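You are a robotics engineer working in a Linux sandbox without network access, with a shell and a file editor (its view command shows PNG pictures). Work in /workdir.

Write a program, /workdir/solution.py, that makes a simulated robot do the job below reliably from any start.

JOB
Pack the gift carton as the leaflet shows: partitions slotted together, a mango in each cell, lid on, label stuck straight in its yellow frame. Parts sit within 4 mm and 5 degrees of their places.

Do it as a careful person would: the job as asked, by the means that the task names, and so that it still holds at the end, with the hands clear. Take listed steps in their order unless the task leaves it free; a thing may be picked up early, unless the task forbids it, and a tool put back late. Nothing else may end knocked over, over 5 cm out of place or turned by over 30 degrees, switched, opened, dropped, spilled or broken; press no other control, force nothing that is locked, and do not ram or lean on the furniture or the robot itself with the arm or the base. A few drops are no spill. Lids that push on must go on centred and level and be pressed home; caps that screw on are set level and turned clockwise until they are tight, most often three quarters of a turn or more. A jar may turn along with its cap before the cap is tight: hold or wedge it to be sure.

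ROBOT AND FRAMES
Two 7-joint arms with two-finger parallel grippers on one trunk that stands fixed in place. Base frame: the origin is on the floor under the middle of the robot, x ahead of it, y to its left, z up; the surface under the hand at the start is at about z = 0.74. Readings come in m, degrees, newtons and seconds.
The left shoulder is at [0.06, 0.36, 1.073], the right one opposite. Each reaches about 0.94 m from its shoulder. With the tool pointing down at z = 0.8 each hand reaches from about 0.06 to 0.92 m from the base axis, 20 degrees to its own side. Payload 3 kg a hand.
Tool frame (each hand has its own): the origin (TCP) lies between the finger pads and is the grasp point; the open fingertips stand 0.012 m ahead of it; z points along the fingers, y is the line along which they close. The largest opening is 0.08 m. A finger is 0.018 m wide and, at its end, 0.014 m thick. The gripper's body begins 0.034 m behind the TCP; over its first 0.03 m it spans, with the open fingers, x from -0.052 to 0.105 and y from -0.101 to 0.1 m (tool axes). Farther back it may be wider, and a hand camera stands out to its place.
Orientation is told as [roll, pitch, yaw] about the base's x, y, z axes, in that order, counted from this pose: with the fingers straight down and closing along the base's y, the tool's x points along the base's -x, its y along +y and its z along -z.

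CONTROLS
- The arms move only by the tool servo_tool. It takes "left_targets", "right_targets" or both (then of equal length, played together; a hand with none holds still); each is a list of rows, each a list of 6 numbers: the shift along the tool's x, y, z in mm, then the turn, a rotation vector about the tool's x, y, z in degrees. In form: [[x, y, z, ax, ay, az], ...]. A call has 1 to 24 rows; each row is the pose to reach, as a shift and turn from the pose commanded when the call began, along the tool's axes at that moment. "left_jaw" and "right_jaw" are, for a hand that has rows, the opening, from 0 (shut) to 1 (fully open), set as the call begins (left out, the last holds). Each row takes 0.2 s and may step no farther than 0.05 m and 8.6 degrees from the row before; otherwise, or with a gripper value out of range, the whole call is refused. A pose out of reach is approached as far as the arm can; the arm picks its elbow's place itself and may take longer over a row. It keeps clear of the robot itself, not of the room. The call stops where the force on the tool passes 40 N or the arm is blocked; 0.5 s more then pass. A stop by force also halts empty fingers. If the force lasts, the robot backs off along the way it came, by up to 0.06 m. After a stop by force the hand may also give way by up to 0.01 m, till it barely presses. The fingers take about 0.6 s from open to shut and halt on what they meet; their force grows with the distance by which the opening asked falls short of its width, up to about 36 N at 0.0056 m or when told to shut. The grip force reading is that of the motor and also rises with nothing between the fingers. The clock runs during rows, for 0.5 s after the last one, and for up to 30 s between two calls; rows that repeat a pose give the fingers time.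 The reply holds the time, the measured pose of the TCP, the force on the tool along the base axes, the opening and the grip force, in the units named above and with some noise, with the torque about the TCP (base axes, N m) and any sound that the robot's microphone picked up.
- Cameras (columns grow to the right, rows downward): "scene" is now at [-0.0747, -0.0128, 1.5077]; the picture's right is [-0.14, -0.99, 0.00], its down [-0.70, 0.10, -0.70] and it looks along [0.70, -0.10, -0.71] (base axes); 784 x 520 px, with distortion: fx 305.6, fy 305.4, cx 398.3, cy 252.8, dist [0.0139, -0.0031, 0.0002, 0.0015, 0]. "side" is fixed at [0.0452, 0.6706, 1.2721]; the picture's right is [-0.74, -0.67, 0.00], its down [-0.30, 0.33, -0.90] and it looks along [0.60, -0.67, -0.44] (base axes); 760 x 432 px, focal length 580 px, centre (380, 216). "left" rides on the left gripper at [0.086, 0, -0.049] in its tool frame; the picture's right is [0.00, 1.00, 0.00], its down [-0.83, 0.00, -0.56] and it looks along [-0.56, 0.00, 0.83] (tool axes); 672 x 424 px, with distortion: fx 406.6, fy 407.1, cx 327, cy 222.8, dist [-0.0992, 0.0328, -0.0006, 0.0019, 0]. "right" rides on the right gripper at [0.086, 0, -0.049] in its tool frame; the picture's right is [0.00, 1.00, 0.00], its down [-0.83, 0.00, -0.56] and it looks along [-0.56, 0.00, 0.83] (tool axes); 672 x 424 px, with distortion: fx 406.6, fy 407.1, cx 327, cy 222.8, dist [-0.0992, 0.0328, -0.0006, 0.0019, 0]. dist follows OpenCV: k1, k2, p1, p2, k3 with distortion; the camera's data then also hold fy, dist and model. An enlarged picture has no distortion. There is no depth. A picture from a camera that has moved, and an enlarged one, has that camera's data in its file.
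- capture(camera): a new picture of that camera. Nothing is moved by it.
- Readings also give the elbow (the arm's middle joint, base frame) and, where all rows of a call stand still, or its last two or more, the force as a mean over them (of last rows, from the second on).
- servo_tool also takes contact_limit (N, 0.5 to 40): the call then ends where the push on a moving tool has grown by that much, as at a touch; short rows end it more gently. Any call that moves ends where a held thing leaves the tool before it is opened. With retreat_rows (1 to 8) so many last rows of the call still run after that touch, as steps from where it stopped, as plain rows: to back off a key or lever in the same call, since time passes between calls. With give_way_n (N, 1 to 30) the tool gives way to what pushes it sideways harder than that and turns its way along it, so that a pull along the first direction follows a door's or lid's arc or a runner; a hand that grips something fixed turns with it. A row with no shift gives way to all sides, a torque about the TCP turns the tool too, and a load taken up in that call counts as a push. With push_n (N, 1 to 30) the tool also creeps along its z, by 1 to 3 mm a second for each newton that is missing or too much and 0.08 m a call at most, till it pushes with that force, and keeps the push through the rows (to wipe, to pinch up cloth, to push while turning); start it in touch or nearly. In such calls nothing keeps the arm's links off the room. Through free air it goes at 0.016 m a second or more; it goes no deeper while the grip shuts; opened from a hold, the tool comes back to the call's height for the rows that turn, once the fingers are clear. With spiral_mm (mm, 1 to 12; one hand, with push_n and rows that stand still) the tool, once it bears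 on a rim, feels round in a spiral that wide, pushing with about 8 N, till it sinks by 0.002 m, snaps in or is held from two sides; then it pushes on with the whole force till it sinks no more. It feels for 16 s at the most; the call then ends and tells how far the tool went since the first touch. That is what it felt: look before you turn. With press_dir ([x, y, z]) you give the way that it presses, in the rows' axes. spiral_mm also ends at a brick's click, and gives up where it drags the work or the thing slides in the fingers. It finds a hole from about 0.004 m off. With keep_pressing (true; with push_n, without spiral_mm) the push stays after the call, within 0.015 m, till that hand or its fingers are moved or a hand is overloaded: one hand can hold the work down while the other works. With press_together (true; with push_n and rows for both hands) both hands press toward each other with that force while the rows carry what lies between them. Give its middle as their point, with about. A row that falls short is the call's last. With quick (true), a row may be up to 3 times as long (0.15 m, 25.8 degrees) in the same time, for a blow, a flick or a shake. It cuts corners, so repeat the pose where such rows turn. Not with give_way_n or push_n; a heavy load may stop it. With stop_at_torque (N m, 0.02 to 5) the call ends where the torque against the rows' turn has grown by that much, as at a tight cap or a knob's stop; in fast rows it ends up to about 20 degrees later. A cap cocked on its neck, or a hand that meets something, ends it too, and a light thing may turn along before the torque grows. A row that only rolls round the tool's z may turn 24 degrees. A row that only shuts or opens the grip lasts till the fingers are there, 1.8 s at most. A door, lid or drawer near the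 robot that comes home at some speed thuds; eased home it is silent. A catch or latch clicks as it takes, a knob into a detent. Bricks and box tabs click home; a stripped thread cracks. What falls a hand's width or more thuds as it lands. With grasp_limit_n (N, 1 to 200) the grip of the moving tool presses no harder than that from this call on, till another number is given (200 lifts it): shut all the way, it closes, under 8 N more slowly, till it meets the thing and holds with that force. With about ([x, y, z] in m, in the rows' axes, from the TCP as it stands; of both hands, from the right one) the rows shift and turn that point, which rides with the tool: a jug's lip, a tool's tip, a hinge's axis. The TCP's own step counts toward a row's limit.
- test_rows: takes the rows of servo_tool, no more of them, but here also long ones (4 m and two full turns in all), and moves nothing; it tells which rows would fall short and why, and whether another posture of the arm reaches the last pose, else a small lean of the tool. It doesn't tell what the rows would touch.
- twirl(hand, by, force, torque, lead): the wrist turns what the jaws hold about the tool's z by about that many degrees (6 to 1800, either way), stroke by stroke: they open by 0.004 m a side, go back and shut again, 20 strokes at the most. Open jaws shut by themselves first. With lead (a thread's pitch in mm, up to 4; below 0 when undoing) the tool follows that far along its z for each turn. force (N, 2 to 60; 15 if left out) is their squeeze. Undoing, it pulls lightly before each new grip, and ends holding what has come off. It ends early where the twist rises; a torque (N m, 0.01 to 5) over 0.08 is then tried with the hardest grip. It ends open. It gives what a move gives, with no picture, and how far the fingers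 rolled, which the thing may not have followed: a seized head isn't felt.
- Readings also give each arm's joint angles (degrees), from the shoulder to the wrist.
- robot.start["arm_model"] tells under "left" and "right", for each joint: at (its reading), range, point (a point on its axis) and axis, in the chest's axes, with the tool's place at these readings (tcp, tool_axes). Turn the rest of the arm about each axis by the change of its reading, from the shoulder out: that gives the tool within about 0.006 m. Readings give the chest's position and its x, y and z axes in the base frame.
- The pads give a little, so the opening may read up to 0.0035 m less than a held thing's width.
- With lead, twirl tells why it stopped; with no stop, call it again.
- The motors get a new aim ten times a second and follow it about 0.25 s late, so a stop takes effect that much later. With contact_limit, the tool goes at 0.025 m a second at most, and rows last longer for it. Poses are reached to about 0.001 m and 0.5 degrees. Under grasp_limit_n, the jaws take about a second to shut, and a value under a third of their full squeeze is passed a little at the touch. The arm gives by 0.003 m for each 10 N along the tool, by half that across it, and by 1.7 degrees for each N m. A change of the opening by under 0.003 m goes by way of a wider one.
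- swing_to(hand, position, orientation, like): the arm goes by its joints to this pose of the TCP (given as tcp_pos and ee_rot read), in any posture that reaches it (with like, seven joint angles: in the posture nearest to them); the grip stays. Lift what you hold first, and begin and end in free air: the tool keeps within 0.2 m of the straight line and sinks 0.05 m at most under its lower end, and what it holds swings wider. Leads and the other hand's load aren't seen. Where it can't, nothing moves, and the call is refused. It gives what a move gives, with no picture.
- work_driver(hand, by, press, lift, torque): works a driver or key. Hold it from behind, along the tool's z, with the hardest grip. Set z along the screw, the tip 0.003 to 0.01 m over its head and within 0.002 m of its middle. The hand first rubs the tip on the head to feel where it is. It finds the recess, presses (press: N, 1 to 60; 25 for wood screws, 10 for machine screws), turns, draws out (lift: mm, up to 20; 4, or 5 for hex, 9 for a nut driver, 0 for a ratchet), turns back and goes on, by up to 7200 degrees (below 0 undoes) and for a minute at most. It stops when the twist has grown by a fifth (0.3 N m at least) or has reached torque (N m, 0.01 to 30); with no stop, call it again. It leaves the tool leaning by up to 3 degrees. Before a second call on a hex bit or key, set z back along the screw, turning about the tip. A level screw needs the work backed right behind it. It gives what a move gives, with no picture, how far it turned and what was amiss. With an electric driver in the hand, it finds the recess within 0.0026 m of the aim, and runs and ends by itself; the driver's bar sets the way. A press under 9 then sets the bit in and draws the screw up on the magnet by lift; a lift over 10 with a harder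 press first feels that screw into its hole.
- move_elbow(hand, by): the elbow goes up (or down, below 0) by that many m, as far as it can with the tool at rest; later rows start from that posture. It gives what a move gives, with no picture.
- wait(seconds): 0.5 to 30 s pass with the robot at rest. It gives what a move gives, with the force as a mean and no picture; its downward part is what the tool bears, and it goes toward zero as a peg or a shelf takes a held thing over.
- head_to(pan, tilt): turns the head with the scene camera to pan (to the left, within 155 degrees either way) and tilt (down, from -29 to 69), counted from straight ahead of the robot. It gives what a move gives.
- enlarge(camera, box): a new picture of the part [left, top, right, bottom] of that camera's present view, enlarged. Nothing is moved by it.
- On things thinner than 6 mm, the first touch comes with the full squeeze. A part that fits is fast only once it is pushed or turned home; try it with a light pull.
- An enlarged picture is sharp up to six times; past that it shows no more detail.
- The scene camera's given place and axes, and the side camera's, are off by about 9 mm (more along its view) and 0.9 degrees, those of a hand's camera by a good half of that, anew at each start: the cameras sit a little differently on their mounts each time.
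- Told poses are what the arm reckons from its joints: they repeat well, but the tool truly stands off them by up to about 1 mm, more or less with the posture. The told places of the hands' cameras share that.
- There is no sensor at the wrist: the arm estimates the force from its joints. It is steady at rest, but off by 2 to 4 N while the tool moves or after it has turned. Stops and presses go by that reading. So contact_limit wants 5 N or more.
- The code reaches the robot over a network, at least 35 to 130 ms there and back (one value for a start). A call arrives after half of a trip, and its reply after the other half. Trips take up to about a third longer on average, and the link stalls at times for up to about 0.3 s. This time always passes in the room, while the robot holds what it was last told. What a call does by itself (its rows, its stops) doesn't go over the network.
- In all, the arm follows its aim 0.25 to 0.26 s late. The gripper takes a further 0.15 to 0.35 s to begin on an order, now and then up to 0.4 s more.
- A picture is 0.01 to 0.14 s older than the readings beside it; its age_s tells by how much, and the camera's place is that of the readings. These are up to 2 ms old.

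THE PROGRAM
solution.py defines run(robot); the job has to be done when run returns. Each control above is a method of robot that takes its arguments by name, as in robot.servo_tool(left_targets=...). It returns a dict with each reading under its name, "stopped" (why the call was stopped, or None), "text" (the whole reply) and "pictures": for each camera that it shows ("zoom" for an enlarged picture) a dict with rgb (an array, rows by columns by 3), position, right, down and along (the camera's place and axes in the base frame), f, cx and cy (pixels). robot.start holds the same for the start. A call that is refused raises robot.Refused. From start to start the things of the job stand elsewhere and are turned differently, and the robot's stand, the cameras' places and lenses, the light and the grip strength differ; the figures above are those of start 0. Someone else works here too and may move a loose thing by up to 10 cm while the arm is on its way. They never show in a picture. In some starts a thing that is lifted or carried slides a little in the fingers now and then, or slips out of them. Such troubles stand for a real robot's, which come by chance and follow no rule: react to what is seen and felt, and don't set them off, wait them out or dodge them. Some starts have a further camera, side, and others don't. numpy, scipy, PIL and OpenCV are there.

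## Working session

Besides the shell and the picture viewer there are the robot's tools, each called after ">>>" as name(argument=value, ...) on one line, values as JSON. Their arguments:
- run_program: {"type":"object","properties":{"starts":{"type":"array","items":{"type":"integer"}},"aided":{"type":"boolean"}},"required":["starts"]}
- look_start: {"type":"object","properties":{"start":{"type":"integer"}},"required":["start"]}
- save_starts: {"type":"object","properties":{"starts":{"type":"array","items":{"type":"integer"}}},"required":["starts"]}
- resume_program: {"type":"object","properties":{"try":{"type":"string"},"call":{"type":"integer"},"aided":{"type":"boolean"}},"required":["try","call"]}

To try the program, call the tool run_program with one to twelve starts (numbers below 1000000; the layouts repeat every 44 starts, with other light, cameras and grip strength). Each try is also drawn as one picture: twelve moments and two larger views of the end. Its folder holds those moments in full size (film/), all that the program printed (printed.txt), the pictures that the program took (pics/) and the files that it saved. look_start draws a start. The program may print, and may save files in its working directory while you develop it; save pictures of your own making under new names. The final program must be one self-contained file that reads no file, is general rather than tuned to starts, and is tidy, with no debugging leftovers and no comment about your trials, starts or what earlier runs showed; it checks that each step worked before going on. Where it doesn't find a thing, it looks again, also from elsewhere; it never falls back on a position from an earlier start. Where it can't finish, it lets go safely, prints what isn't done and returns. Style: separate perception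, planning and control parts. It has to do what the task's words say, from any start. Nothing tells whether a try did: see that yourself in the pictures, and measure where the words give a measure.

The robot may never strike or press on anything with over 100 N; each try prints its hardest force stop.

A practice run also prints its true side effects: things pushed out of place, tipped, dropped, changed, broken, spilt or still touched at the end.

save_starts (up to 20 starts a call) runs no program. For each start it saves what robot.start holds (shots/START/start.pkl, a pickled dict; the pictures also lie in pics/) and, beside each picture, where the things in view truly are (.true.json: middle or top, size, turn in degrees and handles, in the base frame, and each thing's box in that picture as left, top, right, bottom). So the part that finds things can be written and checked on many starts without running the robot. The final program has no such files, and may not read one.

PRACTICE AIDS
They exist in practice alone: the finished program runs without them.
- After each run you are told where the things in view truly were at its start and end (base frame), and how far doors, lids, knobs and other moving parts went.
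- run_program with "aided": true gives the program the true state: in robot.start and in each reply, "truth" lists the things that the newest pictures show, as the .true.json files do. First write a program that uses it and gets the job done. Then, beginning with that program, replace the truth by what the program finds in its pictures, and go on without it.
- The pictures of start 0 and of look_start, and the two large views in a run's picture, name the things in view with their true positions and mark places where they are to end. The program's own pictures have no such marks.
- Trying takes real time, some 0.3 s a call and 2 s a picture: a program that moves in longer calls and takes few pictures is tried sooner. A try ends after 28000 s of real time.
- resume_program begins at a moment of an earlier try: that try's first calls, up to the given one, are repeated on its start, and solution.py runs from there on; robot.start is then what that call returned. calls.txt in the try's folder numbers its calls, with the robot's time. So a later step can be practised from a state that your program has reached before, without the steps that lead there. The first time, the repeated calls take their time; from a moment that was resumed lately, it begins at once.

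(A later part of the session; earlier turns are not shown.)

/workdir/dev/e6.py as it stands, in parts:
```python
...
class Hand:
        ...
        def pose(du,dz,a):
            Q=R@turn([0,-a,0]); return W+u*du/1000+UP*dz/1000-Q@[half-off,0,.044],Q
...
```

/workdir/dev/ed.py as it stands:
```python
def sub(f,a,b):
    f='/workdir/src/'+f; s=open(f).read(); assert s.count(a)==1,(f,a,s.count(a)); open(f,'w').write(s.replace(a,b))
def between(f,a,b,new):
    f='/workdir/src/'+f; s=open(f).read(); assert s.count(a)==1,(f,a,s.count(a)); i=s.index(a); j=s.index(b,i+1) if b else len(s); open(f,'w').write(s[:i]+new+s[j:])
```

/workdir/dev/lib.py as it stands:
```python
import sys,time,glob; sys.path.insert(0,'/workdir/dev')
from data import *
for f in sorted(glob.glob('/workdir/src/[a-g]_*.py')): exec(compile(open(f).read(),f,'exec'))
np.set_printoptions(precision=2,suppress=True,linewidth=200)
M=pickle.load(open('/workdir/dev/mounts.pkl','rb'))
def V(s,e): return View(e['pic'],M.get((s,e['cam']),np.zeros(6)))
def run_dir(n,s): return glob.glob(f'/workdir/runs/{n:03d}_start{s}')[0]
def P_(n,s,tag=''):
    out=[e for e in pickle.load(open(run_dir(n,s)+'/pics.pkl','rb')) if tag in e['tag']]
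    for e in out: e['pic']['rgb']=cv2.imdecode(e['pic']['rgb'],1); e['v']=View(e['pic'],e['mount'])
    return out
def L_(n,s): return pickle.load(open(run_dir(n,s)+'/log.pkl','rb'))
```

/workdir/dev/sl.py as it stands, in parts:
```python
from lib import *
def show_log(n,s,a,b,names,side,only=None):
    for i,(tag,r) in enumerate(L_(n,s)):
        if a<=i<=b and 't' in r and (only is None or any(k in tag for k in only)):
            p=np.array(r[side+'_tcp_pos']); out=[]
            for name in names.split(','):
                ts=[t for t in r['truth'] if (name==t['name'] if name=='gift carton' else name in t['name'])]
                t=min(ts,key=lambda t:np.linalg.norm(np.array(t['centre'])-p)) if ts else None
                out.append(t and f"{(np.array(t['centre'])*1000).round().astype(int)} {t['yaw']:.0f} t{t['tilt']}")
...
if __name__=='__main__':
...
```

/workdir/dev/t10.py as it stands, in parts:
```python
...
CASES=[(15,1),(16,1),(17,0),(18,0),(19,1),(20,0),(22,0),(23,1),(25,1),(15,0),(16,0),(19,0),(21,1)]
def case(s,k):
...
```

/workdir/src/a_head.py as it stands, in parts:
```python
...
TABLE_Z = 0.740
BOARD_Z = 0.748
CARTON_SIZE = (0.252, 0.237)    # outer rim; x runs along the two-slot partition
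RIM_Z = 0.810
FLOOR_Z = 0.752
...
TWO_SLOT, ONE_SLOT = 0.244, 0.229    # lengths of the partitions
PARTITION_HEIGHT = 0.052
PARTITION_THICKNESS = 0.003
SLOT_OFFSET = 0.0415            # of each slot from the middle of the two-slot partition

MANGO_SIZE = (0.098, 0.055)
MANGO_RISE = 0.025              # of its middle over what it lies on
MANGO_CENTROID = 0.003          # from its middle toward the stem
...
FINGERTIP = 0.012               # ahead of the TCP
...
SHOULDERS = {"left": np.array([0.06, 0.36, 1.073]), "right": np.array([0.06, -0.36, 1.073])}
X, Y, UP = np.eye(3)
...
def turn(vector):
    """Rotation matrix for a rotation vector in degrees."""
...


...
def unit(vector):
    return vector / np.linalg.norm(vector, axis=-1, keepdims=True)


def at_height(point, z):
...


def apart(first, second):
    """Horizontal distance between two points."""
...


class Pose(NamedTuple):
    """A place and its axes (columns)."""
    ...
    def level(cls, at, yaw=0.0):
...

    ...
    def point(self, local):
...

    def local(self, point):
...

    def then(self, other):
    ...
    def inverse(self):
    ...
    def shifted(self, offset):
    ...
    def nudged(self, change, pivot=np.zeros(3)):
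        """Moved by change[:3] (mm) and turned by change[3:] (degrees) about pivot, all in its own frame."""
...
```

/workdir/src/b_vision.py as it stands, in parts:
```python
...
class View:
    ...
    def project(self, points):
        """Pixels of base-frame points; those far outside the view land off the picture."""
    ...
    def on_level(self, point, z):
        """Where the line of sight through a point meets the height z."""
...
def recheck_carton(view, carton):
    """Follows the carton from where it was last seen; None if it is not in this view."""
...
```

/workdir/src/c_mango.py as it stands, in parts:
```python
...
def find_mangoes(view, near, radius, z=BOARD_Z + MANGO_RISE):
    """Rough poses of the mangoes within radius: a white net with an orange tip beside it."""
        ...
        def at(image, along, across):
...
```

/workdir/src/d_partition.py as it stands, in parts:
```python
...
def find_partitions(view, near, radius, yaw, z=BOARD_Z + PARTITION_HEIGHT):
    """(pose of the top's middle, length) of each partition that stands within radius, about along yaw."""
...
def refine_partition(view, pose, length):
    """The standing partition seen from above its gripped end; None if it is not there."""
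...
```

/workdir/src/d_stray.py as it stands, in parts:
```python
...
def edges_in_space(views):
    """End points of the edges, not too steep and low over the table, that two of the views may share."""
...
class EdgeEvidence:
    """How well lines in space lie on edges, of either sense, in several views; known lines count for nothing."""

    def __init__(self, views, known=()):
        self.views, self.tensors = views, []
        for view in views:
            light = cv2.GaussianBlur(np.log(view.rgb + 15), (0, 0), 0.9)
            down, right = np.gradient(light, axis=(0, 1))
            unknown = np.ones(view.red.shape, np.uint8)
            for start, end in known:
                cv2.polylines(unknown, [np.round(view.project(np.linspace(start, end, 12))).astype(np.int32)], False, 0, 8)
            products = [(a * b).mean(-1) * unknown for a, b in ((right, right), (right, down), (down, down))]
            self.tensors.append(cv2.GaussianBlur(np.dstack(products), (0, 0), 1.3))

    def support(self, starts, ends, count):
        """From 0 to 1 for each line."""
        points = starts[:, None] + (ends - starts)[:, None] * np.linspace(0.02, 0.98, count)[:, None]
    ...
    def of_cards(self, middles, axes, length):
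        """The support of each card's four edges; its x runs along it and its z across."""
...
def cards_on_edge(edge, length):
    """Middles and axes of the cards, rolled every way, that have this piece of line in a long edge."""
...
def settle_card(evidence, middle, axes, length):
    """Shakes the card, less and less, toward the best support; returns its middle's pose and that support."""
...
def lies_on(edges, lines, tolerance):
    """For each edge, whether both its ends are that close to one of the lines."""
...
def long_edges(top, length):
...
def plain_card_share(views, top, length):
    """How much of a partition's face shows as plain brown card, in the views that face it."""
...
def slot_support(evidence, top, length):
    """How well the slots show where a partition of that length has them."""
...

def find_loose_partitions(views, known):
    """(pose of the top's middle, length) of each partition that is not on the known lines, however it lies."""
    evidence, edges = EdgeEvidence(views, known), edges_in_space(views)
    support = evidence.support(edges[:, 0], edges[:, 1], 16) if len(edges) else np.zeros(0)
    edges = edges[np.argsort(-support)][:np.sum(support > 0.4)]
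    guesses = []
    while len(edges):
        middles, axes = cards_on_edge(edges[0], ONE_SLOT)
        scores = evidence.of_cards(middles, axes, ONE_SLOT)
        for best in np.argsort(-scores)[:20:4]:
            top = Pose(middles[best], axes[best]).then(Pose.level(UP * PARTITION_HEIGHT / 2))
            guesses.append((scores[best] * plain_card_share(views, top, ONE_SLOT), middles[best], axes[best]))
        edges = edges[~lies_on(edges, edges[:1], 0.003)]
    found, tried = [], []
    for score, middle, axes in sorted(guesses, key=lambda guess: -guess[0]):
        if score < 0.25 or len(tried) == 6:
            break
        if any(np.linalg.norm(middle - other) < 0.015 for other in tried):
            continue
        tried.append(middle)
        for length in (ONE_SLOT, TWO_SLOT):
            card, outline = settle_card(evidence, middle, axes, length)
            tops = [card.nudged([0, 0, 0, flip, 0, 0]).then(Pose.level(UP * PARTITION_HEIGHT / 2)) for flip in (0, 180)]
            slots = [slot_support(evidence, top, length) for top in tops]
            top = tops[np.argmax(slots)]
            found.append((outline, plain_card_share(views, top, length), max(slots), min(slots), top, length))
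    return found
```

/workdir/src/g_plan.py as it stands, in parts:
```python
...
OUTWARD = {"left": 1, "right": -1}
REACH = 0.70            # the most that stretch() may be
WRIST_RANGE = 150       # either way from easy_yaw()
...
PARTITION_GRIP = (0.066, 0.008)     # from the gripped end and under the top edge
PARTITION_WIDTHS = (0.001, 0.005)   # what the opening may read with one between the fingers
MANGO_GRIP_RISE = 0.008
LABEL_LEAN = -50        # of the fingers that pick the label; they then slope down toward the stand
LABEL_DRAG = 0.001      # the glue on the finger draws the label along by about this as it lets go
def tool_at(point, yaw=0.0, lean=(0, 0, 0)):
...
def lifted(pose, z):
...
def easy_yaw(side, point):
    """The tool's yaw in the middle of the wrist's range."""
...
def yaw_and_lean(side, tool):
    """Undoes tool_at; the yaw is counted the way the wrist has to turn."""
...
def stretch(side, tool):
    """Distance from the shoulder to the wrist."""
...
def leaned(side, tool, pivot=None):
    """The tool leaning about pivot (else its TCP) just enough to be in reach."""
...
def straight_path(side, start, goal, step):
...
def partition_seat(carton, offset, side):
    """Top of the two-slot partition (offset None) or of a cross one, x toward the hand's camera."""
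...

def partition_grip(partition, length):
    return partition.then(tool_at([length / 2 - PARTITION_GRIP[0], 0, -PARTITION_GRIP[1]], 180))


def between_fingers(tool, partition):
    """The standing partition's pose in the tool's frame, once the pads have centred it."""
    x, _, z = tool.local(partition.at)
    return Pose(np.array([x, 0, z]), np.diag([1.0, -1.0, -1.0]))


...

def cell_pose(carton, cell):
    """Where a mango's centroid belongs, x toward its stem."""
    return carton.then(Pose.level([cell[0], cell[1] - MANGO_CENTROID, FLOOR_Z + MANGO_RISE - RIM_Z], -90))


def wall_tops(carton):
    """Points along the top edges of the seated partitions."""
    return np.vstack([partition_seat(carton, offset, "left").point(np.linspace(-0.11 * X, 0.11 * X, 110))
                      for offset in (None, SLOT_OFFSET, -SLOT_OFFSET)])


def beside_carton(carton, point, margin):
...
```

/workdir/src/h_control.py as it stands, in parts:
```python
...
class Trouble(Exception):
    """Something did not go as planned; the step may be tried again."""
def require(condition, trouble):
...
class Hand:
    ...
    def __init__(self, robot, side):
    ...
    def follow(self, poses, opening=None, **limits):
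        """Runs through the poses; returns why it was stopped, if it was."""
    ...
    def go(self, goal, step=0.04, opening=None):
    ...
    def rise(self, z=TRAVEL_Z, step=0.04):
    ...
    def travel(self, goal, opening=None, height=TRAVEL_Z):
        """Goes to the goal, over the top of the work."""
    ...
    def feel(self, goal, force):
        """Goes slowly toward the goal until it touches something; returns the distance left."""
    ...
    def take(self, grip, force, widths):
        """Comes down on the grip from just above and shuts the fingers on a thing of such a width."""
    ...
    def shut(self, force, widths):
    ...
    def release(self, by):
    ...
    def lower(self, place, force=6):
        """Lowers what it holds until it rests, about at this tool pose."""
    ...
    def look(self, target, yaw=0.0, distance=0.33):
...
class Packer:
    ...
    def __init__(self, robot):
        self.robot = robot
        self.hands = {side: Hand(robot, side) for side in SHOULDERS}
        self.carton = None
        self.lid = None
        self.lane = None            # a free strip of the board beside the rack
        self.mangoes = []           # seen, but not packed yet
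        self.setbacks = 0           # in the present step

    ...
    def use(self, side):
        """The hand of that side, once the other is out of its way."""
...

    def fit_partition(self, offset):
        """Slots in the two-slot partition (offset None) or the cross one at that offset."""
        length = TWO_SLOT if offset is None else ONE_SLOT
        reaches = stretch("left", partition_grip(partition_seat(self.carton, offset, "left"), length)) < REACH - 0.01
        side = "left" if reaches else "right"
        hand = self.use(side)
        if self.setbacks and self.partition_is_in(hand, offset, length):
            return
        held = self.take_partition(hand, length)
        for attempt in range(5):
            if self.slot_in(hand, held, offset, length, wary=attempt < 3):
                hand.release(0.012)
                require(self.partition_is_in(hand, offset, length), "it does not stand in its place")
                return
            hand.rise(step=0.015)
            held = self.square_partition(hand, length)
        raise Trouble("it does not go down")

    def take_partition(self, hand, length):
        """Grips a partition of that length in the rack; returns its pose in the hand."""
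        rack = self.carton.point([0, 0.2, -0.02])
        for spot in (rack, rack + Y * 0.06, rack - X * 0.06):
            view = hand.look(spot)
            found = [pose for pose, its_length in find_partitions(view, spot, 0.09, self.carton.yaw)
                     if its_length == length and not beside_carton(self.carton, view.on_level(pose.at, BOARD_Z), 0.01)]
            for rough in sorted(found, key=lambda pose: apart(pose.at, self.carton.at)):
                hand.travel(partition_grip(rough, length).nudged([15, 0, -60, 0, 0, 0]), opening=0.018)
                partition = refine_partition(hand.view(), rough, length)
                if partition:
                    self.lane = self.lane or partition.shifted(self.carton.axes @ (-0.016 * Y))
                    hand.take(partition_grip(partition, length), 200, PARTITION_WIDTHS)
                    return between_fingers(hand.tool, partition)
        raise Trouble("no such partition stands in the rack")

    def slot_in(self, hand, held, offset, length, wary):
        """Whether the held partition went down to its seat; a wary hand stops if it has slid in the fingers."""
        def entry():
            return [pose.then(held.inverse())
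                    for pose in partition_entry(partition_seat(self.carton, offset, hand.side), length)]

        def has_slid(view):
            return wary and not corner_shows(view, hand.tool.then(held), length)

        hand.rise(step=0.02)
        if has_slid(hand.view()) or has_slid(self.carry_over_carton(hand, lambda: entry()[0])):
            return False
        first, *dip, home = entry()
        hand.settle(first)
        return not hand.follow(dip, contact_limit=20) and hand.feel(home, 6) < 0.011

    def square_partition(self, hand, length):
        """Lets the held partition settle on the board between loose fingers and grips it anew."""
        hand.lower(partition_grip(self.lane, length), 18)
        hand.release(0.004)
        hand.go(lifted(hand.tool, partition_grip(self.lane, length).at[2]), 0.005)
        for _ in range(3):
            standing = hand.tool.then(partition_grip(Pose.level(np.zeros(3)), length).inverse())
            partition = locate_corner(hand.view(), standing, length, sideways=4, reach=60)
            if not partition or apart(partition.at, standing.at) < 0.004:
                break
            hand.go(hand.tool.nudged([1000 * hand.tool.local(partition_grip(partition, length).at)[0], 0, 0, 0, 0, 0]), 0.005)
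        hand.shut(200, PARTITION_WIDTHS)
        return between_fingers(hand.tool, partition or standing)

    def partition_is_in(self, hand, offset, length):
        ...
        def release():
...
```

```bash
cd /workdir/dev; cat t10.py t11.py; python sl.py 33 44 40 75 "one-slot" left | cut -c1-170; cat ../runs/028_start15/solution.py | sed -n '/^def _main(packer):$/,$p' | tail -50
```

```text
from lib import *
CASES=[(15,1),(16,1),(17,0),(18,0),(19,1),(20,0),(22,0),(23,1),(25,1),(15,0),(16,0),(19,0),(21,1)]
def case(s,k):
    P=P_(28,s,'survey')[4*k:4*k+4]; return [e['v'] for e in P],Pose(*P[0]['carton']),P
def box(pose,length,z0=-PARTITION_HEIGHT/2):
    o=Outline.rectangle((length,PARTITION_HEIGHT),0.004); return pose.point(np.c_[o.points[:,0],0*o.points[:,0],o.points[:,1]+z0+PARTITION_HEIGHT/2])
if __name__=='__main__':
  for s,k in CASES[:5]:
    vs,c,P=case(s,k); t0=time.time()
    E=edges_in_space(vs); ev=EdgeEvidence(vs); sup=ev.support(E[:,0],E[:,1],16)
    print(s,[len(straight_edges(v)) for v in vs],len(E),[(sup>t).sum() for t in(.4,.5,.6,.7)],round(time.time()-t0,1))
    res=[]
    for e in E[sup>.55]:
        m,a=cards_on_edge(e,0.235); sc=ev.of_cards(m,a,0.235); i=sc.argmax(); res.append((sc[i],m[i],a[i]))
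    res.sort(key=lambda r:-r[0]); seen=[]
    for sc,m,a in res:
        if all(np.linalg.norm(m-o)>.012 for o in seen) and len(seen)<7:
            seen.append(m); print('  ',round(sc,2),c.local(m)*1000,'yaw',round(Pose(m,a).yaw),'lean',round(Pose(m,a).tilt))
    print('   truth',[(c.local(t['centre'])*1000).round() for t in P[1]['truth'] if 'slot' in t['name']],round(time.time()-t0,1))
from t10 import *
def known_lines(c,seated):
    x,y=np.divide(CARTON_SIZE,2)-0.0015; cs=np.array([[x,y],[x,-y],[-x,-y],[-x,y]])
    L=[c.point([[*a,z],[*b,z]]) for z in (0,0.75-RIM_Z) for a,b in zip(cs,np.roll(cs,1,0))]
    for o in seated: L+=list(long_edges(partition_seat(c,o,'left'),0.2))
    return np.array(L)
if __name__=='__main__':
  for s,k in CASES[int(sys.argv[1]):int(sys.argv[2])]:
    vs,c,P=case(s,k); t0=time.time()
    T=[t for t in P[1]['truth']+P[0]['truth']+P[3]['truth'] if 'slot' in t['name']]; T=list({tuple(t['centre']):t for t in T}.values())
    n=sum(abs(t['centre'][2]-.778)<.0015 and t['tilt']<2 for t in T)
    F=find_loose_partitions(vs,known_lines(c,[None,SLOT_OFFSET,-SLOT_OFFSET][:n]))
    print(s,k,round(time.time()-t0),'s; loose',len(T)-n)
    for o,p,s1,s0,top,l in sorted(F,key=lambda f:-f[0]*f[1]*f[2])[:4]:
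        m=top.point([0,0,-.026]); t=min(T,key=lambda t:np.linalg.norm(m-t['centre'])); d=(m-t['centre'])*1000
        print(f'   {o*p*s1:.2f} o{o:.2f} p{p:.2f} s{s1:.2f}/{s0:.2f} {l} tilt {top.tilt:.0f}', (t['name'][:3],d.round(),t['tilt']) if np.linalg.norm(d)<12 else c.local(m)*1000//1)
40 arry_over_carton/travel/go 65 [569 -61 916] 0.0023 [1 3 0]  [645 140 774] 0 t0
42 artition/slot_in/settle/go 66 [591 -60 865] 0.0023 [ 2  1 -2]  [645 140 774] 0 t0
43 artition/slot_in/settle/go 67 [591 -60 864] 0.0023 [1 1 0]  [645 140 774] 0 t0
44 main/fit_partition/slot_in 70 [588 -61 845] 0.0023 [-1  0  0]  [645 140 774] 0 t0
45 fit_partition/slot_in/feel 72 [588 -60 796] 0.0023 [ 2  1 -2] stopped [645 140 774] 0 t0
46 main/fit_partition/release 74 [588 -60 796] 0.0144 [ 2  1 -1]  [645 140 774] 0 t0
47 carton/look/travel/rise/go 76 [588 -60 915] 0.0144 [ 0  0 -1]  [645 140 774] 0 t0
48 k_at_carton/look/travel/go 78 [ 589   -5 1047] 0.0144 [ 2  0 -2]  [645 140 774] 0 t0
50 e_partition/look/travel/go 80 [ 564  138 1027] 0.0144 [ 1 -1 -1]  [645 140 774] 0 t0
52 n/take_partition/travel/go 82 [582 140 915] 0.0184 [ 0  1 -1]  [645 140 774] 0 t0
53 n/take_partition/travel/go 84 [582 139 852] 0.0184 [ 0  0 -1]  [645 140 774] 0 t0
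55 ion/take_partition/take/go 85 [597 140 837] 0.0184 [0 1 0]  [645 140 774] 0 t0
56 n/take_partition/take/feel 87 [596 139 792] 0.0184 [ 1 -2  0]  [645 140 774] 0 t0
57 ion/take_partition/take/go 88 [598 140 792] 0.0184 [ 2 -3  2]  [645 140 774] 0 t0
58 n/take_partition/take/shut 90 [598 140 792] 0.0023 [ 1 -2  1]  [645 140 774] 0 t0
59 _partition/slot_in/rise/go 92 [597 140 916] 0.0023 [ 3 -2  0]  [645 139 898] 0 t0
61 arry_over_carton/travel/go 94 [635  82 915] 0.0 [ 2  0 -1] stopped [634  83 758] 0 t110
62 r_carton/travel/go/release 95 [634  82 915] 0.0121 [ 3 -2  0]  [634  83 758] 0 t110
63 k_at_carton/look/travel/go 97 [ 587   -6 1047] 0.0121 [ 3 -1  0]  [634  83 758] 0 t110
65 e_partition/look/travel/go 99 [ 565  139 1026] 0.0121 [ 1 -2  1]  [645 175 774] 0 t0
67 n/take_partition/travel/go 101 [581 174 915] 0.018 [ 3 -3  1]  [645 175 774] 0 t0
68 n/take_partition/travel/go 102 [582 174 852] 0.018 [ 0 -2  0]  [645 175 774] 0 t0
70 ion/take_partition/take/go 103 [596 175 837] 0.018 [ 2 -1  0]  [645 175 774] 0 t0
71 n/take_partition/take/feel 106 [597 174 792] 0.018 [-1 -2 -1]  [645 175 774] 0 t0
72 ion/take_partition/take/go 107 [596 174 791] 0.018 [-1 -2 -1]  [645 175 774] 0 t0
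73 n/take_partition/take/shut 108 [596 174 791] 0.0023 [-1 -2 -1]  [645 174 774] 0 t0
74 _partition/slot_in/rise/go 110 [596 174 915] 0.0023 [ 0 -1 -1]  [644 174 898] 0 t0
def _main(packer):
    rng = _rng(packer); packer.get_bearings(); offs = [None, SLOT_OFFSET, -SLOT_OFFSET]; k = rng.integers(3)
    try:
        for o in offs[:k]: packer.fit_partition(o)
    except Trouble as e: print(e); survey(packer); return
    for o, T in zip(offs[k:k + 2], (rng.uniform(2.0, 6.5), rng.uniform(0.4, 2.4))):
        _arm(packer, T)
        try: packer.fit_partition(o)
        except Trouble as e: print(o, round(T, 1), e)
        survey(packer)
```

```bash
cd /workdir/dev; (python t11.py 0 7 > /tmp/a.txt &  python t11.py 7 13 > /tmp/b.txt; wait); cat /tmp/a.txt /tmp/b.txt
```

```text
15 1 11 s; loose 3
   0.65 o0.69 p1.00 s0.94/0.02 0.229 tilt 85 ('one', array([-1.,  1.,  2.]), 90)
   0.56 o0.74 p0.97 s0.78/0.40 0.244 tilt 16 ('two', array([ 0.,  1., -1.]), 15)
   0.56 o0.74 p0.97 s0.78/0.41 0.244 tilt 15 ('two', array([-0.,  2., -0.]), 15)
   0.56 o0.73 p0.97 s0.78/0.40 0.244 tilt 15 ('two', array([-0.,  1., -1.]), 15)
16 1 11 s; loose 3
   0.39 o0.66 p0.96 s0.62/0.22 0.244 tilt 16 ('two', array([ 0.,  1., -1.]), 15)
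   0.38 o0.66 p0.96 s0.61/0.22 0.244 tilt 15 ('two', array([-2.,  2., -3.]), 15)
   0.32 o0.59 p0.88 s0.61/0.48 0.229 tilt 33 ('one', array([4., 3., 3.]), 19)
   0.25 o0.66 p0.85 s0.44/0.07 0.229 tilt 17 ('one', array([-1.,  2., -4.]), 19)
17 0 5 s; loose 2
   0.17 o0.44 p1.00 s0.38/0.15 0.229 tilt 8 ('one', array([-1., -2.,  7.]), 0)
   0.12 o0.53 p0.98 s0.22/0.22 0.229 tilt 8 ('one', array([ 1.,  1., -2.]), 7)
   0.11 o0.53 p0.96 s0.22/0.18 0.229 tilt 8 ('one', array([ 0., -1., -1.]), 7)
   0.09 o0.38 p0.64 s0.39/0.34 0.244 tilt 48 [109.   4.  30.]
18 0 8 s; loose 1
   0.57 o0.71 p1.00 s0.80/0.00 0.229 tilt 86 ('one', array([-1., -0.,  2.]), 92)
   0.18 o0.53 p0.98 s0.35/0.35 0.244 tilt 28 [-37.  88. -24.]
   0.18 o0.45 p0.73 s0.54/0.42 0.229 tilt 31 [ -28. -180.  -63.]
   0.16 o0.59 p0.99 s0.28/0.23 0.229 tilt 28 [-42.  94. -24.]
19 1 11 s; loose 3
   0.69 o0.75 p1.00 s0.93/0.04 0.229 tilt 41 ('one', array([-0., -2.,  1.]), 45)
   0.37 o0.73 p0.95 s0.53/0.31 0.244 tilt 15 ('two', array([2., 1., 0.]), 14)
   0.27 o0.60 p0.91 s0.50/0.37 0.244 tilt 14 [-9. -2. -9.]
   0.27 o0.72 p0.96 s0.39/0.37 0.229 tilt 14 ('two', array([9., 1., 2.]), 14)
20 0 9 s; loose 1
   0.69 o0.80 p0.99 s0.87/0.01 0.229 tilt 89 ('one', array([ 1., -0.,  2.]), 91)
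   0.68 o0.79 p0.99 s0.88/0.01 0.229 tilt 90 ('one', array([ 1., -1.,  1.]), 91)
   0.27 o0.47 p0.95 s0.61/0.31 0.229 tilt 45 [-72.  26.  14.]
   0.14 o0.49 p0.97 s0.30/0.27 0.244 tilt 15 [-82.  18. -26.]
22 0 8 s; loose 2
   0.38 o0.64 p0.97 s0.61/0.19 0.229 tilt 16 ('one', array([-0.,  2., -3.]), 15)
   0.24 o0.57 p0.78 s0.53/0.53 0.229 tilt 41 [-11. 249. -24.]
   0.22 o0.55 p0.76 s0.53/0.52 0.244 tilt 41 [-13. 249. -25.]
   0.17 o0.59 p0.54 s0.54/0.53 0.229 tilt 40 [  0. 248. -24.]
23 1 9 s; loose 1
   0.66 o0.73 p1.00 s0.91/0.03 0.229 tilt 87 ('one', array([-1.,  2.,  3.]), 90)
   0.65 o0.72 p1.00 s0.91/0.02 0.229 tilt 90 ('one', array([-2.,  2.,  1.]), 90)
   0.32 o0.48 p0.99 s0.67/0.45 0.229 tilt 34 [ -3. 200. -81.]
   0.28 o0.55 p0.99 s0.52/0.48 0.229 tilt 30 [ 11. 195. -70.]
25 1 6 s; loose 1
   0.26 o0.53 p0.92 s0.55/0.09 0.229 tilt 6 ('one', array([-1., -1., -0.]), 5)
   0.24 o0.46 p0.80 s0.65/0.45 0.229 tilt 7 [124.   0. -24.]
   0.13 o0.42 p1.00 s0.30/0.29 0.229 tilt 22 [  0. 248. -34.]
   0.12 o0.46 p1.00 s0.27/0.25 0.244 tilt 16 [  7. 247. -35.]
15 0 10 s; loose 3
   0.57 o0.74 p1.00 s0.77/0.39 0.244 tilt 15 ('two', array([-0.,  1., -1.]), 15)
   0.56 o0.74 p1.00 s0.76/0.39 0.244 tilt 15 ('two', array([ 0.,  1., -1.]), 15)
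   0.29 o0.69 p0.95 s0.43/0.41 0.229 tilt 15 ('two', array([ 8.,  2., -3.]), 15)
   0.28 o0.65 p0.99 s0.45/0.43 0.229 tilt 14 [ 4.  2. -6.]
16 0 12 s; loose 3
   0.40 o0.66 p0.96 s0.64/0.22 0.244 tilt 17 ('two', array([-0.,  1., -1.]), 15)
   0.40 o0.65 p0.96 s0.64/0.21 0.244 tilt 16 ('two', array([-1.,  2., -1.]), 15)
   0.38 o0.65 p0.96 s0.61/0.21 0.244 tilt 15 ('two', array([-1.,  1., -3.]), 15)
   0.30 o0.65 p0.86 s0.54/0.53 0.229 tilt 36 [ 20. 245. -70.]
19 0 11 s; loose 3
   0.37 o0.73 p0.96 s0.53/0.30 0.244 tilt 15 ('two', array([2., 1., 0.]), 14)
   0.37 o0.73 p0.96 s0.53/0.30 0.244 tilt 15 ('two', array([ 2.,  1., -0.]), 14)
   0.27 o0.58 p0.89 s0.52/0.11 0.229 tilt 3 ('one', array([ 0., -1.,  2.]), 0)
   0.25 o0.70 p0.97 s0.37/0.36 0.229 tilt 14 ('two', array([8., 1., 3.]), 14)
21 1 11 s; loose 2
   0.28 o0.63 p0.87 s0.50/0.13 0.229 tilt 2 ('one', array([ 1., -1., -3.]), 0)
   0.21 o0.58 p0.67 s0.55/0.50 0.244 tilt 32 [  9. 246. -74.]
   0.20 o0.56 p0.85 s0.43/0.31 0.244 tilt 4 ('two', array([ 9.,  5., -3.]), 0)
   0.19 o0.62 p0.56 s0.54/0.52 0.244 tilt 36 [ 27. 246. -75.]
```

```bash
cd /workdir/dev; cp -r ../src /workdir/dev/src_033; cat > e7.py <<'E'
from ed import *
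sub('d_stray.py','''            products = [(a * b).mean(-1) * unknown for a, b in ((right, right), (right, down), (down, down))]
            self.tensors.append(cv2.GaussianBlur(np.dstack(products), (0, 0), 1.3))
''','''            products = [(a * b).mean(-1) * unknown for a, b in ((right, right), (right, down), (down, down))]
            tensor = cv2.GaussianBlur(np.dstack(products), (0, 0), 1.3)
            tensor[unknown == 0] = math.nan
            self.tensors.append(tensor)
''')
sub('d_stray.py','known lines count for nothing."""','known lines count as unseen."""')
sub('d_stray.py','''                cv2.polylines(unknown, [np.round(view.project(np.linspace(start, end, 12))).astype(np.int32)], False, 0, 8)
''','''                pixels = view.project(np.linspace(start, end, 12))
                cv2.polylines(unknown, [np.round(pixels).astype(np.int32)], False, 0, 8)
''')
sub('d_stray.py','def __init__(self, views, known=()):','def __init__(self, views, known):')
between('d_stray.py','def find_loose_partitions(',None,'''def rests_on_table(top, length):
    return TABLE_Z - 0.006 < long_edges(top, length)[..., 2].min() < RIM_Z + 0.01


def find_fallen_partition(views, length, walls):
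    """Pose of the top's middle of a partition that lies or leans anyhow, or None.

    walls are the top edges of what is known to stand there.
    """
    feet = walls * [1, 1, 0] + UP * (BOARD_Z + FLOOR_Z) / 2
    evidence, edges = EdgeEvidence(views, [*walls, *feet]), edges_in_space(views)
    support = evidence.support(edges[:, 0], edges[:, 1], 16) if len(edges) else np.zeros(0)
    edges = edges[np.argsort(-support)][:np.sum(support > 0.4)]
    to_top = Pose.level(UP * PARTITION_HEIGHT / 2)
    guesses = []
    while len(edges):
        middles, axes = cards_on_edge(edges[0], length)
        scores = evidence.of_cards(middles, axes, length)
        for best in np.argsort(-scores)[:20:4]:
            card = Pose(middles[best], axes[best])
            if rests_on_table(card.then(to_top), length):
                guesses.append((scores[best] * plain_card_share(views, card.then(to_top), length), card))
        edges = edges[~lies_on(edges, edges[:1], 0.003)]
    found, tried = [], []
    for score, card in sorted(guesses, key=lambda guess: -guess[0]):
        if score > 0.25 and len(tried) < 8 and all(np.linalg.norm(card.at - other) > 0.015 for other in tried):
            tried.append(card.at)
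            card, outline = settle_card(evidence, *card, length)
            tops = [card.nudged([0, 0, 0, flip, 0, 0]).then(to_top) for flip in (0, 180)]
            slots = [slot_support(evidence, top, length) + 0.1 * top.axes[2, 2] for top in tops]
            top = tops[np.argmax(slots)]
            if rests_on_table(top, length) and outline > 0.45:
                found.append((outline * plain_card_share(views, top, length) * (0.5 + np.ptp(slots)), top))
    if globals().get('DEBUG'): return found
    score, top = max(found, key=lambda candidate: candidate[0], default=(0, None))
    return top if score > 0.3 else None
''')
sub('a_head.py','''SLOT_OFFSET = 0.0415            # of each slot from the middle of the two-slot partition
''','''SLOT_OFFSET = 0.0415            # of each slot from the middle of the two-slot partition
SEATS = (None, SLOT_OFFSET, -SLOT_OFFSET)   # in the leaflet's order: the two-slot partition, then the cross ones
PEG_OFFSET, PEG_HEIGHT = 0.083, 0.014       # of the rack's pegs, from the middle of a partition in it
''')
sub('g_plan.py','''def partition_grip(partition, length):
    return partition.then(tool_at([length / 2 - PARTITION_GRIP[0], 0, -PARTITION_GRIP[1]], 180))
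''','''def partition_length(offset):
    return TWO_SLOT if offset is None else ONE_SLOT


def partition_grip(partition, length, inset=PARTITION_GRIP[0]):
    return partition.then(tool_at([length / 2 - inset, 0, -PARTITION_GRIP[1]], 180))


def sides_for_seat(carton, offset):
    """The left hand, which is nearer to the rack, and the right, or the right alone."""
    grip = partition_grip(partition_seat(carton, offset, "left"), partition_length(offset))
    return ["left", "right"] if stretch("left", grip) < REACH - 0.01 else ["right"]
''')
sub('g_plan.py','def cell_pose(carton, cell):','''def standing_walls(carton, seats, standing):
    """Top edges of the carton, of the partitions at these seats, and of the (pose, length) ones in the rack."""
    corners = carton.point(np.array([[1, 1, 0], [1, -1, 0], [-1, -1, 0], [-1, 1, 0]]) * [*CARTON_SIZE, 0] / 2.02)
    seated = [(partition_seat(carton, offset, "left"), partition_length(offset)) for offset in seats]
    return np.array([*zip(corners, np.roll(corners, 1, 0)), *(long_edges(*card)[0] for card in seated + standing)])


def obstacle_tops(carton, walls, mangoes, rack):
    """Points on top of what a low hand may meet: walls, mangoes, the rack's pegs and the leaflet."""
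    dome = unit(np.array(list(itertools.product(np.linspace(-1, 1, 7), np.linspace(-1, 1, 5), (0.2, 1)))))
    pegs = [rack.point([[x, y, PEG_HEIGHT - PARTITION_HEIGHT] for y in (0.008, -0.078)]) for x in (PEG_OFFSET, -PEG_OFFSET)]
    leaflet = carton.point([[0.21, y, 0.1] for y in (-0.25, 0.25)])
    return np.vstack([*(np.linspace(*line, 60) for line in (*walls, *pegs, leaflet)),
                      *(mango.point(dome * [*MANGO_SIZE, MANGO_SIZE[1]] / 2) for mango in mangoes)])


def clearance(tool, opening, width, obstacles):
    """How near an upright gripper comes to the obstacles while it shuts from the opening to the width."""
    x, y, z = tool.local(obstacles).T
    y = np.abs(y)
    thickness = 0.014 + 0.27 * (FINGERTIP - z)
    fingers = [np.abs(x) - 0.01, width / 2 - y, y - opening / 2 - thickness, z - FINGERTIP]
    body = [np.abs(x) - 0.034, y - 0.102, z + 0.034]
    camera = [np.abs(x - 0.07) - 0.036, y - 0.03, z + 0.034]
    return min(np.max(part, 0).min() for part in (fingers, body, camera))


def within_range(side, tool):
    return (stretch(side, tool) < REACH + 0.005
            and abs(yaw_and_lean(side, tool)[0] - easy_yaw(side, tool.at)) < WRIST_RANGE)


class Grab(NamedTuple):
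    """A way to grip a fallen partition."""
    side: str
    tool: Pose
    opening: float
    width: float        # to which the fingers will shut
    partition: Pose     # x toward the end that is gripped
    inset: float        # from that end


def is_steep(partition):
    return abs(partition.axes[2, 1]) < math.sin(math.radians(50))


def grab_at(side, partition, length, inset, play):
    """A steep partition is pinched by its top; a flat one is spanned from edge to edge."""
    along, normal, up = partition.axes.T
    if is_steep(partition):
        across = unit(np.cross(UP, along))
        upright = Pose(partition.at, np.transpose([along, across, np.cross(along, across)]))
        slant = (PARTITION_GRIP[1] + FINGERTIP) * (up @ across) / (up @ upright.axes[:, 2])
        tool = partition_grip(upright.shifted(-across * slant / 2), length, inset)
        return Grab(side, tool, abs(slant) + PARTITION_THICKNESS + 2 * play, 0.0, partition, inset)
    edges = partition.point([[length / 2 - inset, 0, z] for z in (0, -PARTITION_HEIGHT)])
    tool = tool_at(at_height(edges.mean(0), edges[:, 2].min() + FINGERTIP - 0.005), partition.yaw + 180)
    width = np.ptp(tool.local(edges)[:, 1])
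    return Grab(side, tool, width + 2 * play, width, partition, inset)


def best_grab(sides, partition, length, obstacles):
    """The grab with the most room round it, or None."""
    def room(grab):
        return min(clearance(grab.tool, grab.opening, grab.width, obstacles), 0.006) + (grab.opening - grab.width) / 2

    if is_steep(partition) and partition.axes[2, 2] < 0:
        return None
    insets = (0.066, 0.055, 0.08, 0.04, 0.095, 0.11, 0.026, 0.014) if is_steep(partition) else (0.045, 0.035, 0.06, 0.025, 0.075, 0.014)
    grabs = [grab_at(side, partition.nudged([0, 0, 0, 0, 0, flip]), length, inset, play)
             for side in sides for inset in insets for flip in (0, 180) for play in (0.008, 0.005)]
    grabs = [grab for grab in grabs if within_range(grab.side, grab.tool)
             and clearance(grab.tool, grab.opening, grab.width, obstacles) > 0.002]
    return max(grabs, key=lambda grab: (grab.side == sides[0], round(room(grab), 3)), default=None)


def best_shove(partition, length, obstacles):
    """(left tool pose, shift) that slides a hemmed-in partition lengthwise to where it can be gripped, or None.

    Shut fingers push a partition that rises high by its end, and drag a low one by pressing on it.
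    """
    partition = min((partition.nudged([0, 0, 0, 0, 0, flip]) for flip in (0, 180)), key=lambda pose: pose.axes[0, 0])
    way = turn(UP * partition.yaw) @ X
    distance = next((distance for distance in (0.05, 0.065, 0.08) if best_grab(
        ["left"], partition.shifted(way * (distance - 0.01)), length, obstacles)), 0.08)
    low, high = sorted(long_edges(partition, length), key=lambda edge: edge[0, 2])
    tools = []
    for share, yaw in itertools.product((0.55, 0.7, 0.4), (90, -90, 0)):
        line = low + share * (high - low)
        if high[0, 2] > BOARD_Z + 0.028:
            tips = [line[0] - way * 0.028 - UP * 0.003]
        else:
            tips = [line.mean(0) - way * back for back in (0, 0.02, -0.02)]
        tools += [leaned("left", tool_at(tip + UP * FINGERTIP, partition.yaw + 180 + yaw)) for tip in tips]

    def room(tool):
        return min(0.006, *(clearance(tool.shifted(way * shift), 0, 0, obstacles) for shift in (0, distance)))

    tool = max((tool for tool in tools if within_range("left", tool)), key=room, default=None)
    return (tool, way * distance) if tool and room(tool) > 0 else None


def handover(grab, held, length):
    """Tool poses of the hand that spans a partition and of the one that is to pinch it, and the pinch's inset.

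    The two lean equally toward each other, each with its camera at an end of the partition.
    """
    giver = held.inverse()
    back = unit(giver.axes[:, 2] * [0, -1, -1])
    up, left = unit(back + UP), unit(back - UP) * OUTWARD[grab.side]
    partition = Pose(HANDOVER_POINT, np.array([np.cross(left, up), left, up]))
    inset = min(PARTITION_GRIP[0], length - grab.inset - 0.125)
    return partition.then(giver), partition_grip(partition.nudged([0, 0, 0, 0, 0, 180]), length, inset), inset


def cell_pose(carton, cell):''')
sub('g_plan.py','MANGO_GRIP_RISE = 0.008\n','HANDOVER_POINT = np.array([0.52, 0.0, 1.02])\nMANGO_GRIP_RISE = 0.008\n')
sub('g_plan.py','for offset in (None, SLOT_OFFSET, -SLOT_OFFSET)])','for offset in SEATS])')
between('h_control.py','    def fit_partition(self, offset):','    def slot_in(','''    def fit_partition(self, offset):
        """Slots in the two-slot partition (offset None) or the cross one at that offset."""
        length = partition_length(offset)
        hand, held = self.use(sides_for_seat(self.carton, offset)[0]), None
        if self.setbacks:
            if self.partition_is_in(hand, offset, length):
                return
            hand, held = self.take_fallen_partition(offset, length) or (self.use(hand.side), None)
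        held = held or self.take_partition(hand, length)
        for attempt in range(5):
            if self.slot_in(hand, held, offset, length, wary=attempt < 3):
                hand.release(0.012)
                require(self.partition_is_in(hand, offset, length), "it does not stand in its place")
                return
            hand.rise(step=0.015)
            held = self.square_partition(hand, length)
        raise Trouble("it does not go down")

    def look_at_rack(self, hand, aside=np.zeros(3)):
        """The view, and (pose, length) of each partition that stands in the rack, from the carton outward."""
        spot = self.carton.point([0, 0.2, -0.02]) + aside
        view = hand.look(spot)
        found = [(pose, length) for pose, length in find_partitions(view, spot, 0.09, self.carton.yaw)
                 if not beside_carton(self.carton, view.on_level(pose.at, BOARD_Z), 0.01)]
        return view, sorted(found, key=lambda partition: apart(partition[0].at, self.carton.at))

    def take_partition(self, hand, length):
        """Grips a partition of that length in the rack; returns its pose in the hand."""
        for aside in (np.zeros(3), 0.06 * Y, -0.06 * X):
            for rough in [pose for pose, its_length in self.look_at_rack(hand, aside)[1] if its_length == length]:
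                hand.travel(partition_grip(rough, length).nudged([15, 0, -60, 0, 0, 0]), opening=0.018)
                partition = refine_partition(hand.view(), rough, length)
                if partition:
                    self.rack = self.rack or partition
                    hand.take(partition_grip(partition, length), 200, PARTITION_WIDTHS)
                    return between_fingers(hand.tool, partition)
        raise Trouble("no such partition stands in the rack")

    def survey(self, offset, length, spot):
        """A fallen partition near the spot, if one is missing from the rack, and the obstacles round it."""
        hand, done = self.use("left"), SEATS.index(offset)
        rack_view, standing = self.look_at_rack(hand)
        if [its_length for _, its_length in standing].count(length) >= list(map(partition_length, SEATS[done:])).count(length):
            return None, None
        views = [hand.look(spot + Y * aside, yaw + 10 * (self.setbacks % 3 - 1), 0.36)
                 for yaw, aside in ((40, 0.03), (0, -0.07), (-90, 0), (-160, 0))]
        self.carton = recheck_carton(views[1], self.carton) or self.carton
        walls = standing_walls(self.carton, SEATS[:done], standing)
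        mangoes = [mango for view in (rack_view, *views[2:]) for mango in find_mangoes(view, spot, 0.33)]
        return find_fallen_partition(views, length, walls), obstacle_tops(self.carton, walls, mangoes, self.rack)

    def take_fallen_partition(self, offset, length):
        """Returns the hand that has it and its pose there, or None if no fallen partition shows."""
        spots = [(0, 0.07), (0, 0.07), (0, 0.18), (-0.1, 0.1), (0, -0.06)]
        spot = self.carton.point([*spots[(self.setbacks - 1) % len(spots)], -0.03])
        for _ in range(3):
            partition, obstacles = self.survey(offset, length, spot)
            if not partition:
                return None
            print('stray', (1000 * partition.point(-UP * 0.026)).round(), round(partition.yaw), 'tilt', round(math.degrees(math.acos(partition.axes[2, 2]))), 'pitch', round(math.degrees(math.asin(partition.axes[2, 0]))))
            sides = sides_for_seat(self.carton, offset) if is_steep(partition) else list(SHOULDERS)
            grab = best_grab(sides, partition, length, obstacles)
            if grab:
                print('grab', grab.side, grab.inset, round(grab.opening, 3), round(grab.width, 3))
                hand, inset = self.pinch_fallen(grab) if is_steep(partition) else self.hand_over(grab, length)
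                return hand, self.square_partition(hand, length, inset)
            require(not beside_carton(self.carton, partition.at, -0.01), "it lies too deep in the carton")
            tool, shift = require(best_shove(partition, length, obstacles), "there is no room for the fingers")
            print('shove', shift.round(3))
            self.shove(tool, shift)
            spot = at_height(partition.at + shift, spot[2])
        raise Trouble("it stays hemmed in")

    def shove(self, tool, shift):
        """Slides what the shut fingers meet, or bear on, at this tool pose."""
        hand = self.use("left")
        hand.travel(tool.shifted(UP * 0.05), opening=0.0)
        bears = hand.feel(tool.shifted(-UP * 0.004), 5) > 0.0015
        limit = {"push_n": 6} if bears else {"contact_limit": 10}
        hand.follow(straight_path(hand.side, hand.tool, hand.tool.shifted(shift), 0.005), **limit)
        hand.rise()

    def pinch_fallen(self, grab):
        hand = self.use(grab.side)
        hand.travel(grab.tool.shifted(UP * 0.06), opening=grab.opening)
        hand.take(grab.tool, 200, (PARTITION_WIDTHS[0], grab.opening - 0.006))
        hand.rise(step=0.01)
        hand.shut(200, PARTITION_WIDTHS)
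        hand.taken_at = grab.tool
        return hand, grab.inset

    def hand_over(self, grab, length):
        """Lifts a flat partition by its edges for the other hand to pinch; returns that hand and its inset."""
        giver = self.use(grab.side)
        taker = next(hand for hand in self.hands.values() if hand is not giver)
        giver.travel(grab.tool.shifted(UP * 0.05), opening=grab.opening)
        require(giver.feel(grab.tool, 6) < 0.008, "the fingers met something on their way down")
        giver.shut(20, (grab.width - 0.012, grab.width + 0.008))
        offer, pinch, inset = handover(grab, giver.tool.inverse().then(grab.partition), length)
        giver.rise(step=0.015)
        giver.rise(offer.at[2])
        giver.go(offer, 0.03)
        taker.go(pinch.nudged([0, 0, -60, 0, 0, 0]), opening=0.036)
        require(taker.feel(pinch, 8) < 0.004, "the other hand met something")
        taker.shut(200, (PARTITION_WIDTHS[0], 0.02))
        taker.taken_at = partition_grip(squaring_lane(self.rack), length, inset)
        giver.release(0.02)
        giver.go(giver.tool.nudged([0, 0, -70, 0, 0, 0]), 0.02)
        self.use(taker.side).go(tool_at(pinch.at, yaw_and_lean(taker.side, pinch)[0]))
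        return taker, inset

''')
between('h_control.py','    def square_partition(','        for _ in range(3):\n            standing','''    def square_partition(self, hand, length, inset=PARTITION_GRIP[0]):
        """Lets the held partition settle on the board between loose fingers and grips it anew."""
        lane = squaring_lane(self.rack)
        hand.lower(partition_grip(lane, length, inset), 18)
        hand.release(0.004)
        hand.go(lifted(hand.tool, partition_grip(lane, length).at[2]), 0.005)
        hand.go(hand.tool.nudged([1000 * (inset - PARTITION_GRIP[0]), 0, 0, 0, 0, 0]), 0.005)
''')
sub('g_plan.py','def between_fingers(','''def squaring_lane(rack):
    """Where a partition can stand on the bare board, between the rack and the carton."""
    return rack.then(Pose.level([0.03, 0.016, 0]))


def between_fingers(''')
sub('h_control.py',"        self.lane = None            # a free strip of the board beside the rack\n","        self.rack = None            # where the first partition stood, x toward the robot\n")
for n in ('None','SLOT_OFFSET','-SLOT_OFFSET'): sub('h_control.py',f'self.fit_partition({n}), 6)',f'self.fit_partition({n}), 9)')
E
python e7.py; cd ..; ./build.sh dev
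cat > dev/t11.py <<'E'
from t10 import *
DEBUG=True
import lib; lib.DEBUG=True
for s,k in CASES[int(sys.argv[1]):int(sys.argv[2])]:
    vs,c,P=case(s,k); t0=time.time()
    T=[t for t in P[1]['truth']+P[0]['truth']+P[3]['truth']+P[2]['truth'] if 'slot' in t['name']]; T=list({tuple(t['centre']):t for t in T}.values())
    seated=[t for t in T if abs(t['centre'][2]-.778)<.0015 and t['tilt']<2]; stand=[t for t in T if abs(t['centre'][2]-.774)<.0015 and t['tilt']<2]
    loose=[t for t in T if t not in seated+stand]
    ln=lambda t:TWO_SLOT if 'two' in t['name'] else ONE_SLOT
    standing=[(Pose.level(np.add(t['centre'],[0,0,.026]),t['yaw']),ln(t)) for t in stand]
    walls=standing_walls(c,SEATS[:len(seated)],standing)
    for l in {ln(t) for t in loose} or [ONE_SLOT]:
      t0=time.time(); F=find_fallen_partition(vs,l,walls)
      print(s,k,l,round(time.time()-t0),'s; loose',[(t['name'][:3],t['tilt']) for t in loose])
      rack=c.then(Pose.level([0,.165,-.01],180)); obs=obstacle_tops(c,walls,[Pose.level(t['centre'],t['yaw']) for p in P for t in p['truth'] if 'mango' in t['name']],rack)
      for j,(sc,top) in enumerate(sorted(F,key=lambda f:-f[0])[:3]):
        m=top.point([0,0,-.026]); t=min(T,key=lambda t:np.linalg.norm(m-t['centre'])); d=(m-t['centre'])*1000
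        print(f'   {sc:.2f} tilt {np.degrees(np.arccos(top.axes[2,2])):.0f}', (t['name'][:3],d.round(),t['tilt']) if np.linalg.norm(d)<12 else c.local(m)*1000//1,end=' ')
        if j==0:
            g=best_grab(['left','right'],top,l,obs); print(g and (g.side,g.inset,round(g.opening,3),round(g.width,3)),end=' ')
            if not g: sh=best_shove(top,l,obs); print(sh and (c.local(sh[0].at)*1000//1,round(sh[0].yaw),sh[1]),end='')
        print()
E
cd dev; (python t11.py 0 7 > /tmp/a.txt 2>&1 &  python t11.py 7 13 > /tmp/b.txt 2>&1; wait); cat /tmp/a.txt /tmp/b.txt
```

```text
1813 solution.py
15 1 0.244 8 s; loose [('two', 15), ('one', 90)]
   0.75 tilt 16 ('two', array([ 0.,  2., -1.]), 15) ('left', 0.066, np.float64(0.019), 0.0) 
   0.74 tilt 15 ('two', array([-3., -0., -4.]), 15) 
   0.65 tilt 15 ('two', array([1., 3., 5.]), 15) 
15 1 0.229 7 s; loose [('two', 15), ('one', 90)]
   1.01 tilt 82 ('one', array([-1.,  1.,  2.]), 90) None (array([ 25., 163., -33.]), 89, array([-0.08,  0.  ,  0.  ]))
   0.66 tilt 93 ('one', array([-1.,  1., -7.]), 90) 
   0.42 tilt 15 ('two', array([ 7.,  1., -3.]), 15) 
16 1 0.244 8 s; loose [('two', 15), ('one', 19)]
   0.68 tilt 15 ('two', array([-2.,  1., -3.]), 15) ('left', 0.066, np.float64(0.021), 0.0) 
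   0.52 tilt 13 ('two', array([2., 5., 3.]), 15) 
   0.40 tilt 15 [ 25.   2. -13.] 
16 1 0.229 8 s; loose [('two', 15), ('one', 19)]
   0.57 tilt 19 ('one', array([-0.,  2., -4.]), 19) ('left', 0.055, np.float64(0.026), 0.0) 
   0.51 tilt 24 ('one', array([0., 2., 5.]), 19) 
   0.35 tilt 15 [ 12.   0. -13.] 
17 0 0.229 3 s; loose [('one', 7)]
   0.36 tilt 8 ('one', array([ 0., -0., -1.]), 7) ('left', 0.04, np.float64(0.019), 0.0) 
   0.34 tilt 7 ('one', array([ 1.,  2., -2.]), 7) 
18 0 0.229 5 s; loose [('one', 92)]
   0.80 tilt 94 ('one', array([-1., -0.,  2.]), 92) ('left', 0.035, np.float64(0.068), np.float64(0.052)) 
   0.45 tilt 29 [-42.  94. -24.] 
   0.44 tilt 29 [-41.  94. -24.] 
19 1 0.244 7 s; loose [('two', 14), ('one', 45), ('one', 4)]
   0.61 tilt 14 ('two', array([1., 1., 2.]), 14) ('left', 0.066, np.float64(0.019), 0.0) 
   0.44 tilt 14 [-10.  -1. -11.] 
   0.38 tilt 45 ('one', array([ 6., -1.,  2.]), 45) 
19 1 0.229 7 s; loose [('two', 14), ('one', 45), ('one', 4)]
   1.15 tilt 41 ('one', array([-0., -2.,  1.]), 45) ('left', 0.066, np.float64(0.036), 0.0) 
   0.68 tilt 57 ('one', array([  2.,   5., -10.]), 45) 
   0.49 tilt 14 ('two', array([8., 1., 3.]), 14) 
20 0 0.229 7 s; loose [('one', 91)]
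   0.91 tilt 90 ('one', array([1., 0., 2.]), 91) ('left', 0.075, np.float64(0.068), np.float64(0.052)) 
   0.84 tilt 92 ('one', array([ 1., -1., -1.]), 91) 
   0.36 tilt 16 [-82.  24. -28.] 
22 0 0.229 6 s; loose [('one', 15)]
   0.58 tilt 15 ('one', array([-1.,  2., -2.]), 15) ('left', 0.066, np.float64(0.019), 0.0) 
   0.56 tilt 15 ('one', array([-1.,  2., -2.]), 15) 
   0.26 tilt 14 [ 41. -21. -15.] 
23 1 0.229 6 s; loose [('one', 90)]
   1.01 tilt 87 ('one', array([-1.,  2.,  3.]), 90) None (array([ 20., 205., -33.]), 90, array([-0.08,  0.  ,  0.  ]))
   1.00 tilt 90 ('one', array([-2.,  2.,  1.]), 90) 
   0.96 tilt 94 ('one', array([-1.,  1.,  1.]), 90) 
25 1 0.229 4 s; loose [('one', 5)]
   0.56 tilt 6 ('one', array([-1., -1., -0.]), 5) ('left', 0.066, np.float64(0.02), 0.0) 
   0.21 tilt 43 [177. -72. -47.] 
   0.21 tilt 48 [159. -48. -22.] 
15 0 0.244 6 s; loose [('two', 15)]
   0.74 tilt 15 ('two', array([0., 2., 1.]), 15) ('left', 0.066, np.float64(0.019), 0.0) 
   0.71 tilt 15 ('two', array([-3., -0., -6.]), 15) 
   0.67 tilt 14 ('two', array([-6., -0., -3.]), 15) 
16 0 0.244 7 s; loose [('two', 15)]
   0.70 tilt 15 ('two', array([-1.,  1., -2.]), 15) ('left', 0.066, np.float64(0.021), 0.0) 
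   0.67 tilt 15 ('two', array([-1.,  1., -4.]), 15) 
   0.53 tilt 15 ('two', array([-11.,   1.,   1.]), 15) 
19 0 0.244 7 s; loose [('two', 14)]
   0.65 tilt 15 ('two', array([3., 1., 0.]), 14) ('left', 0.066, np.float64(0.019), 0.0) 
   0.47 tilt 14 [20. -1. -4.] 
   0.45 tilt 14 [ -9.  -1. -11.] 
21 1 0.229 5 s; loose []
   0.36 tilt 7 [  8.   8. -33.] None None
   0.33 tilt 1 [-130.    1.  -30.] 
   0.32 tilt 7 [ 17.  11. -27.] 
```

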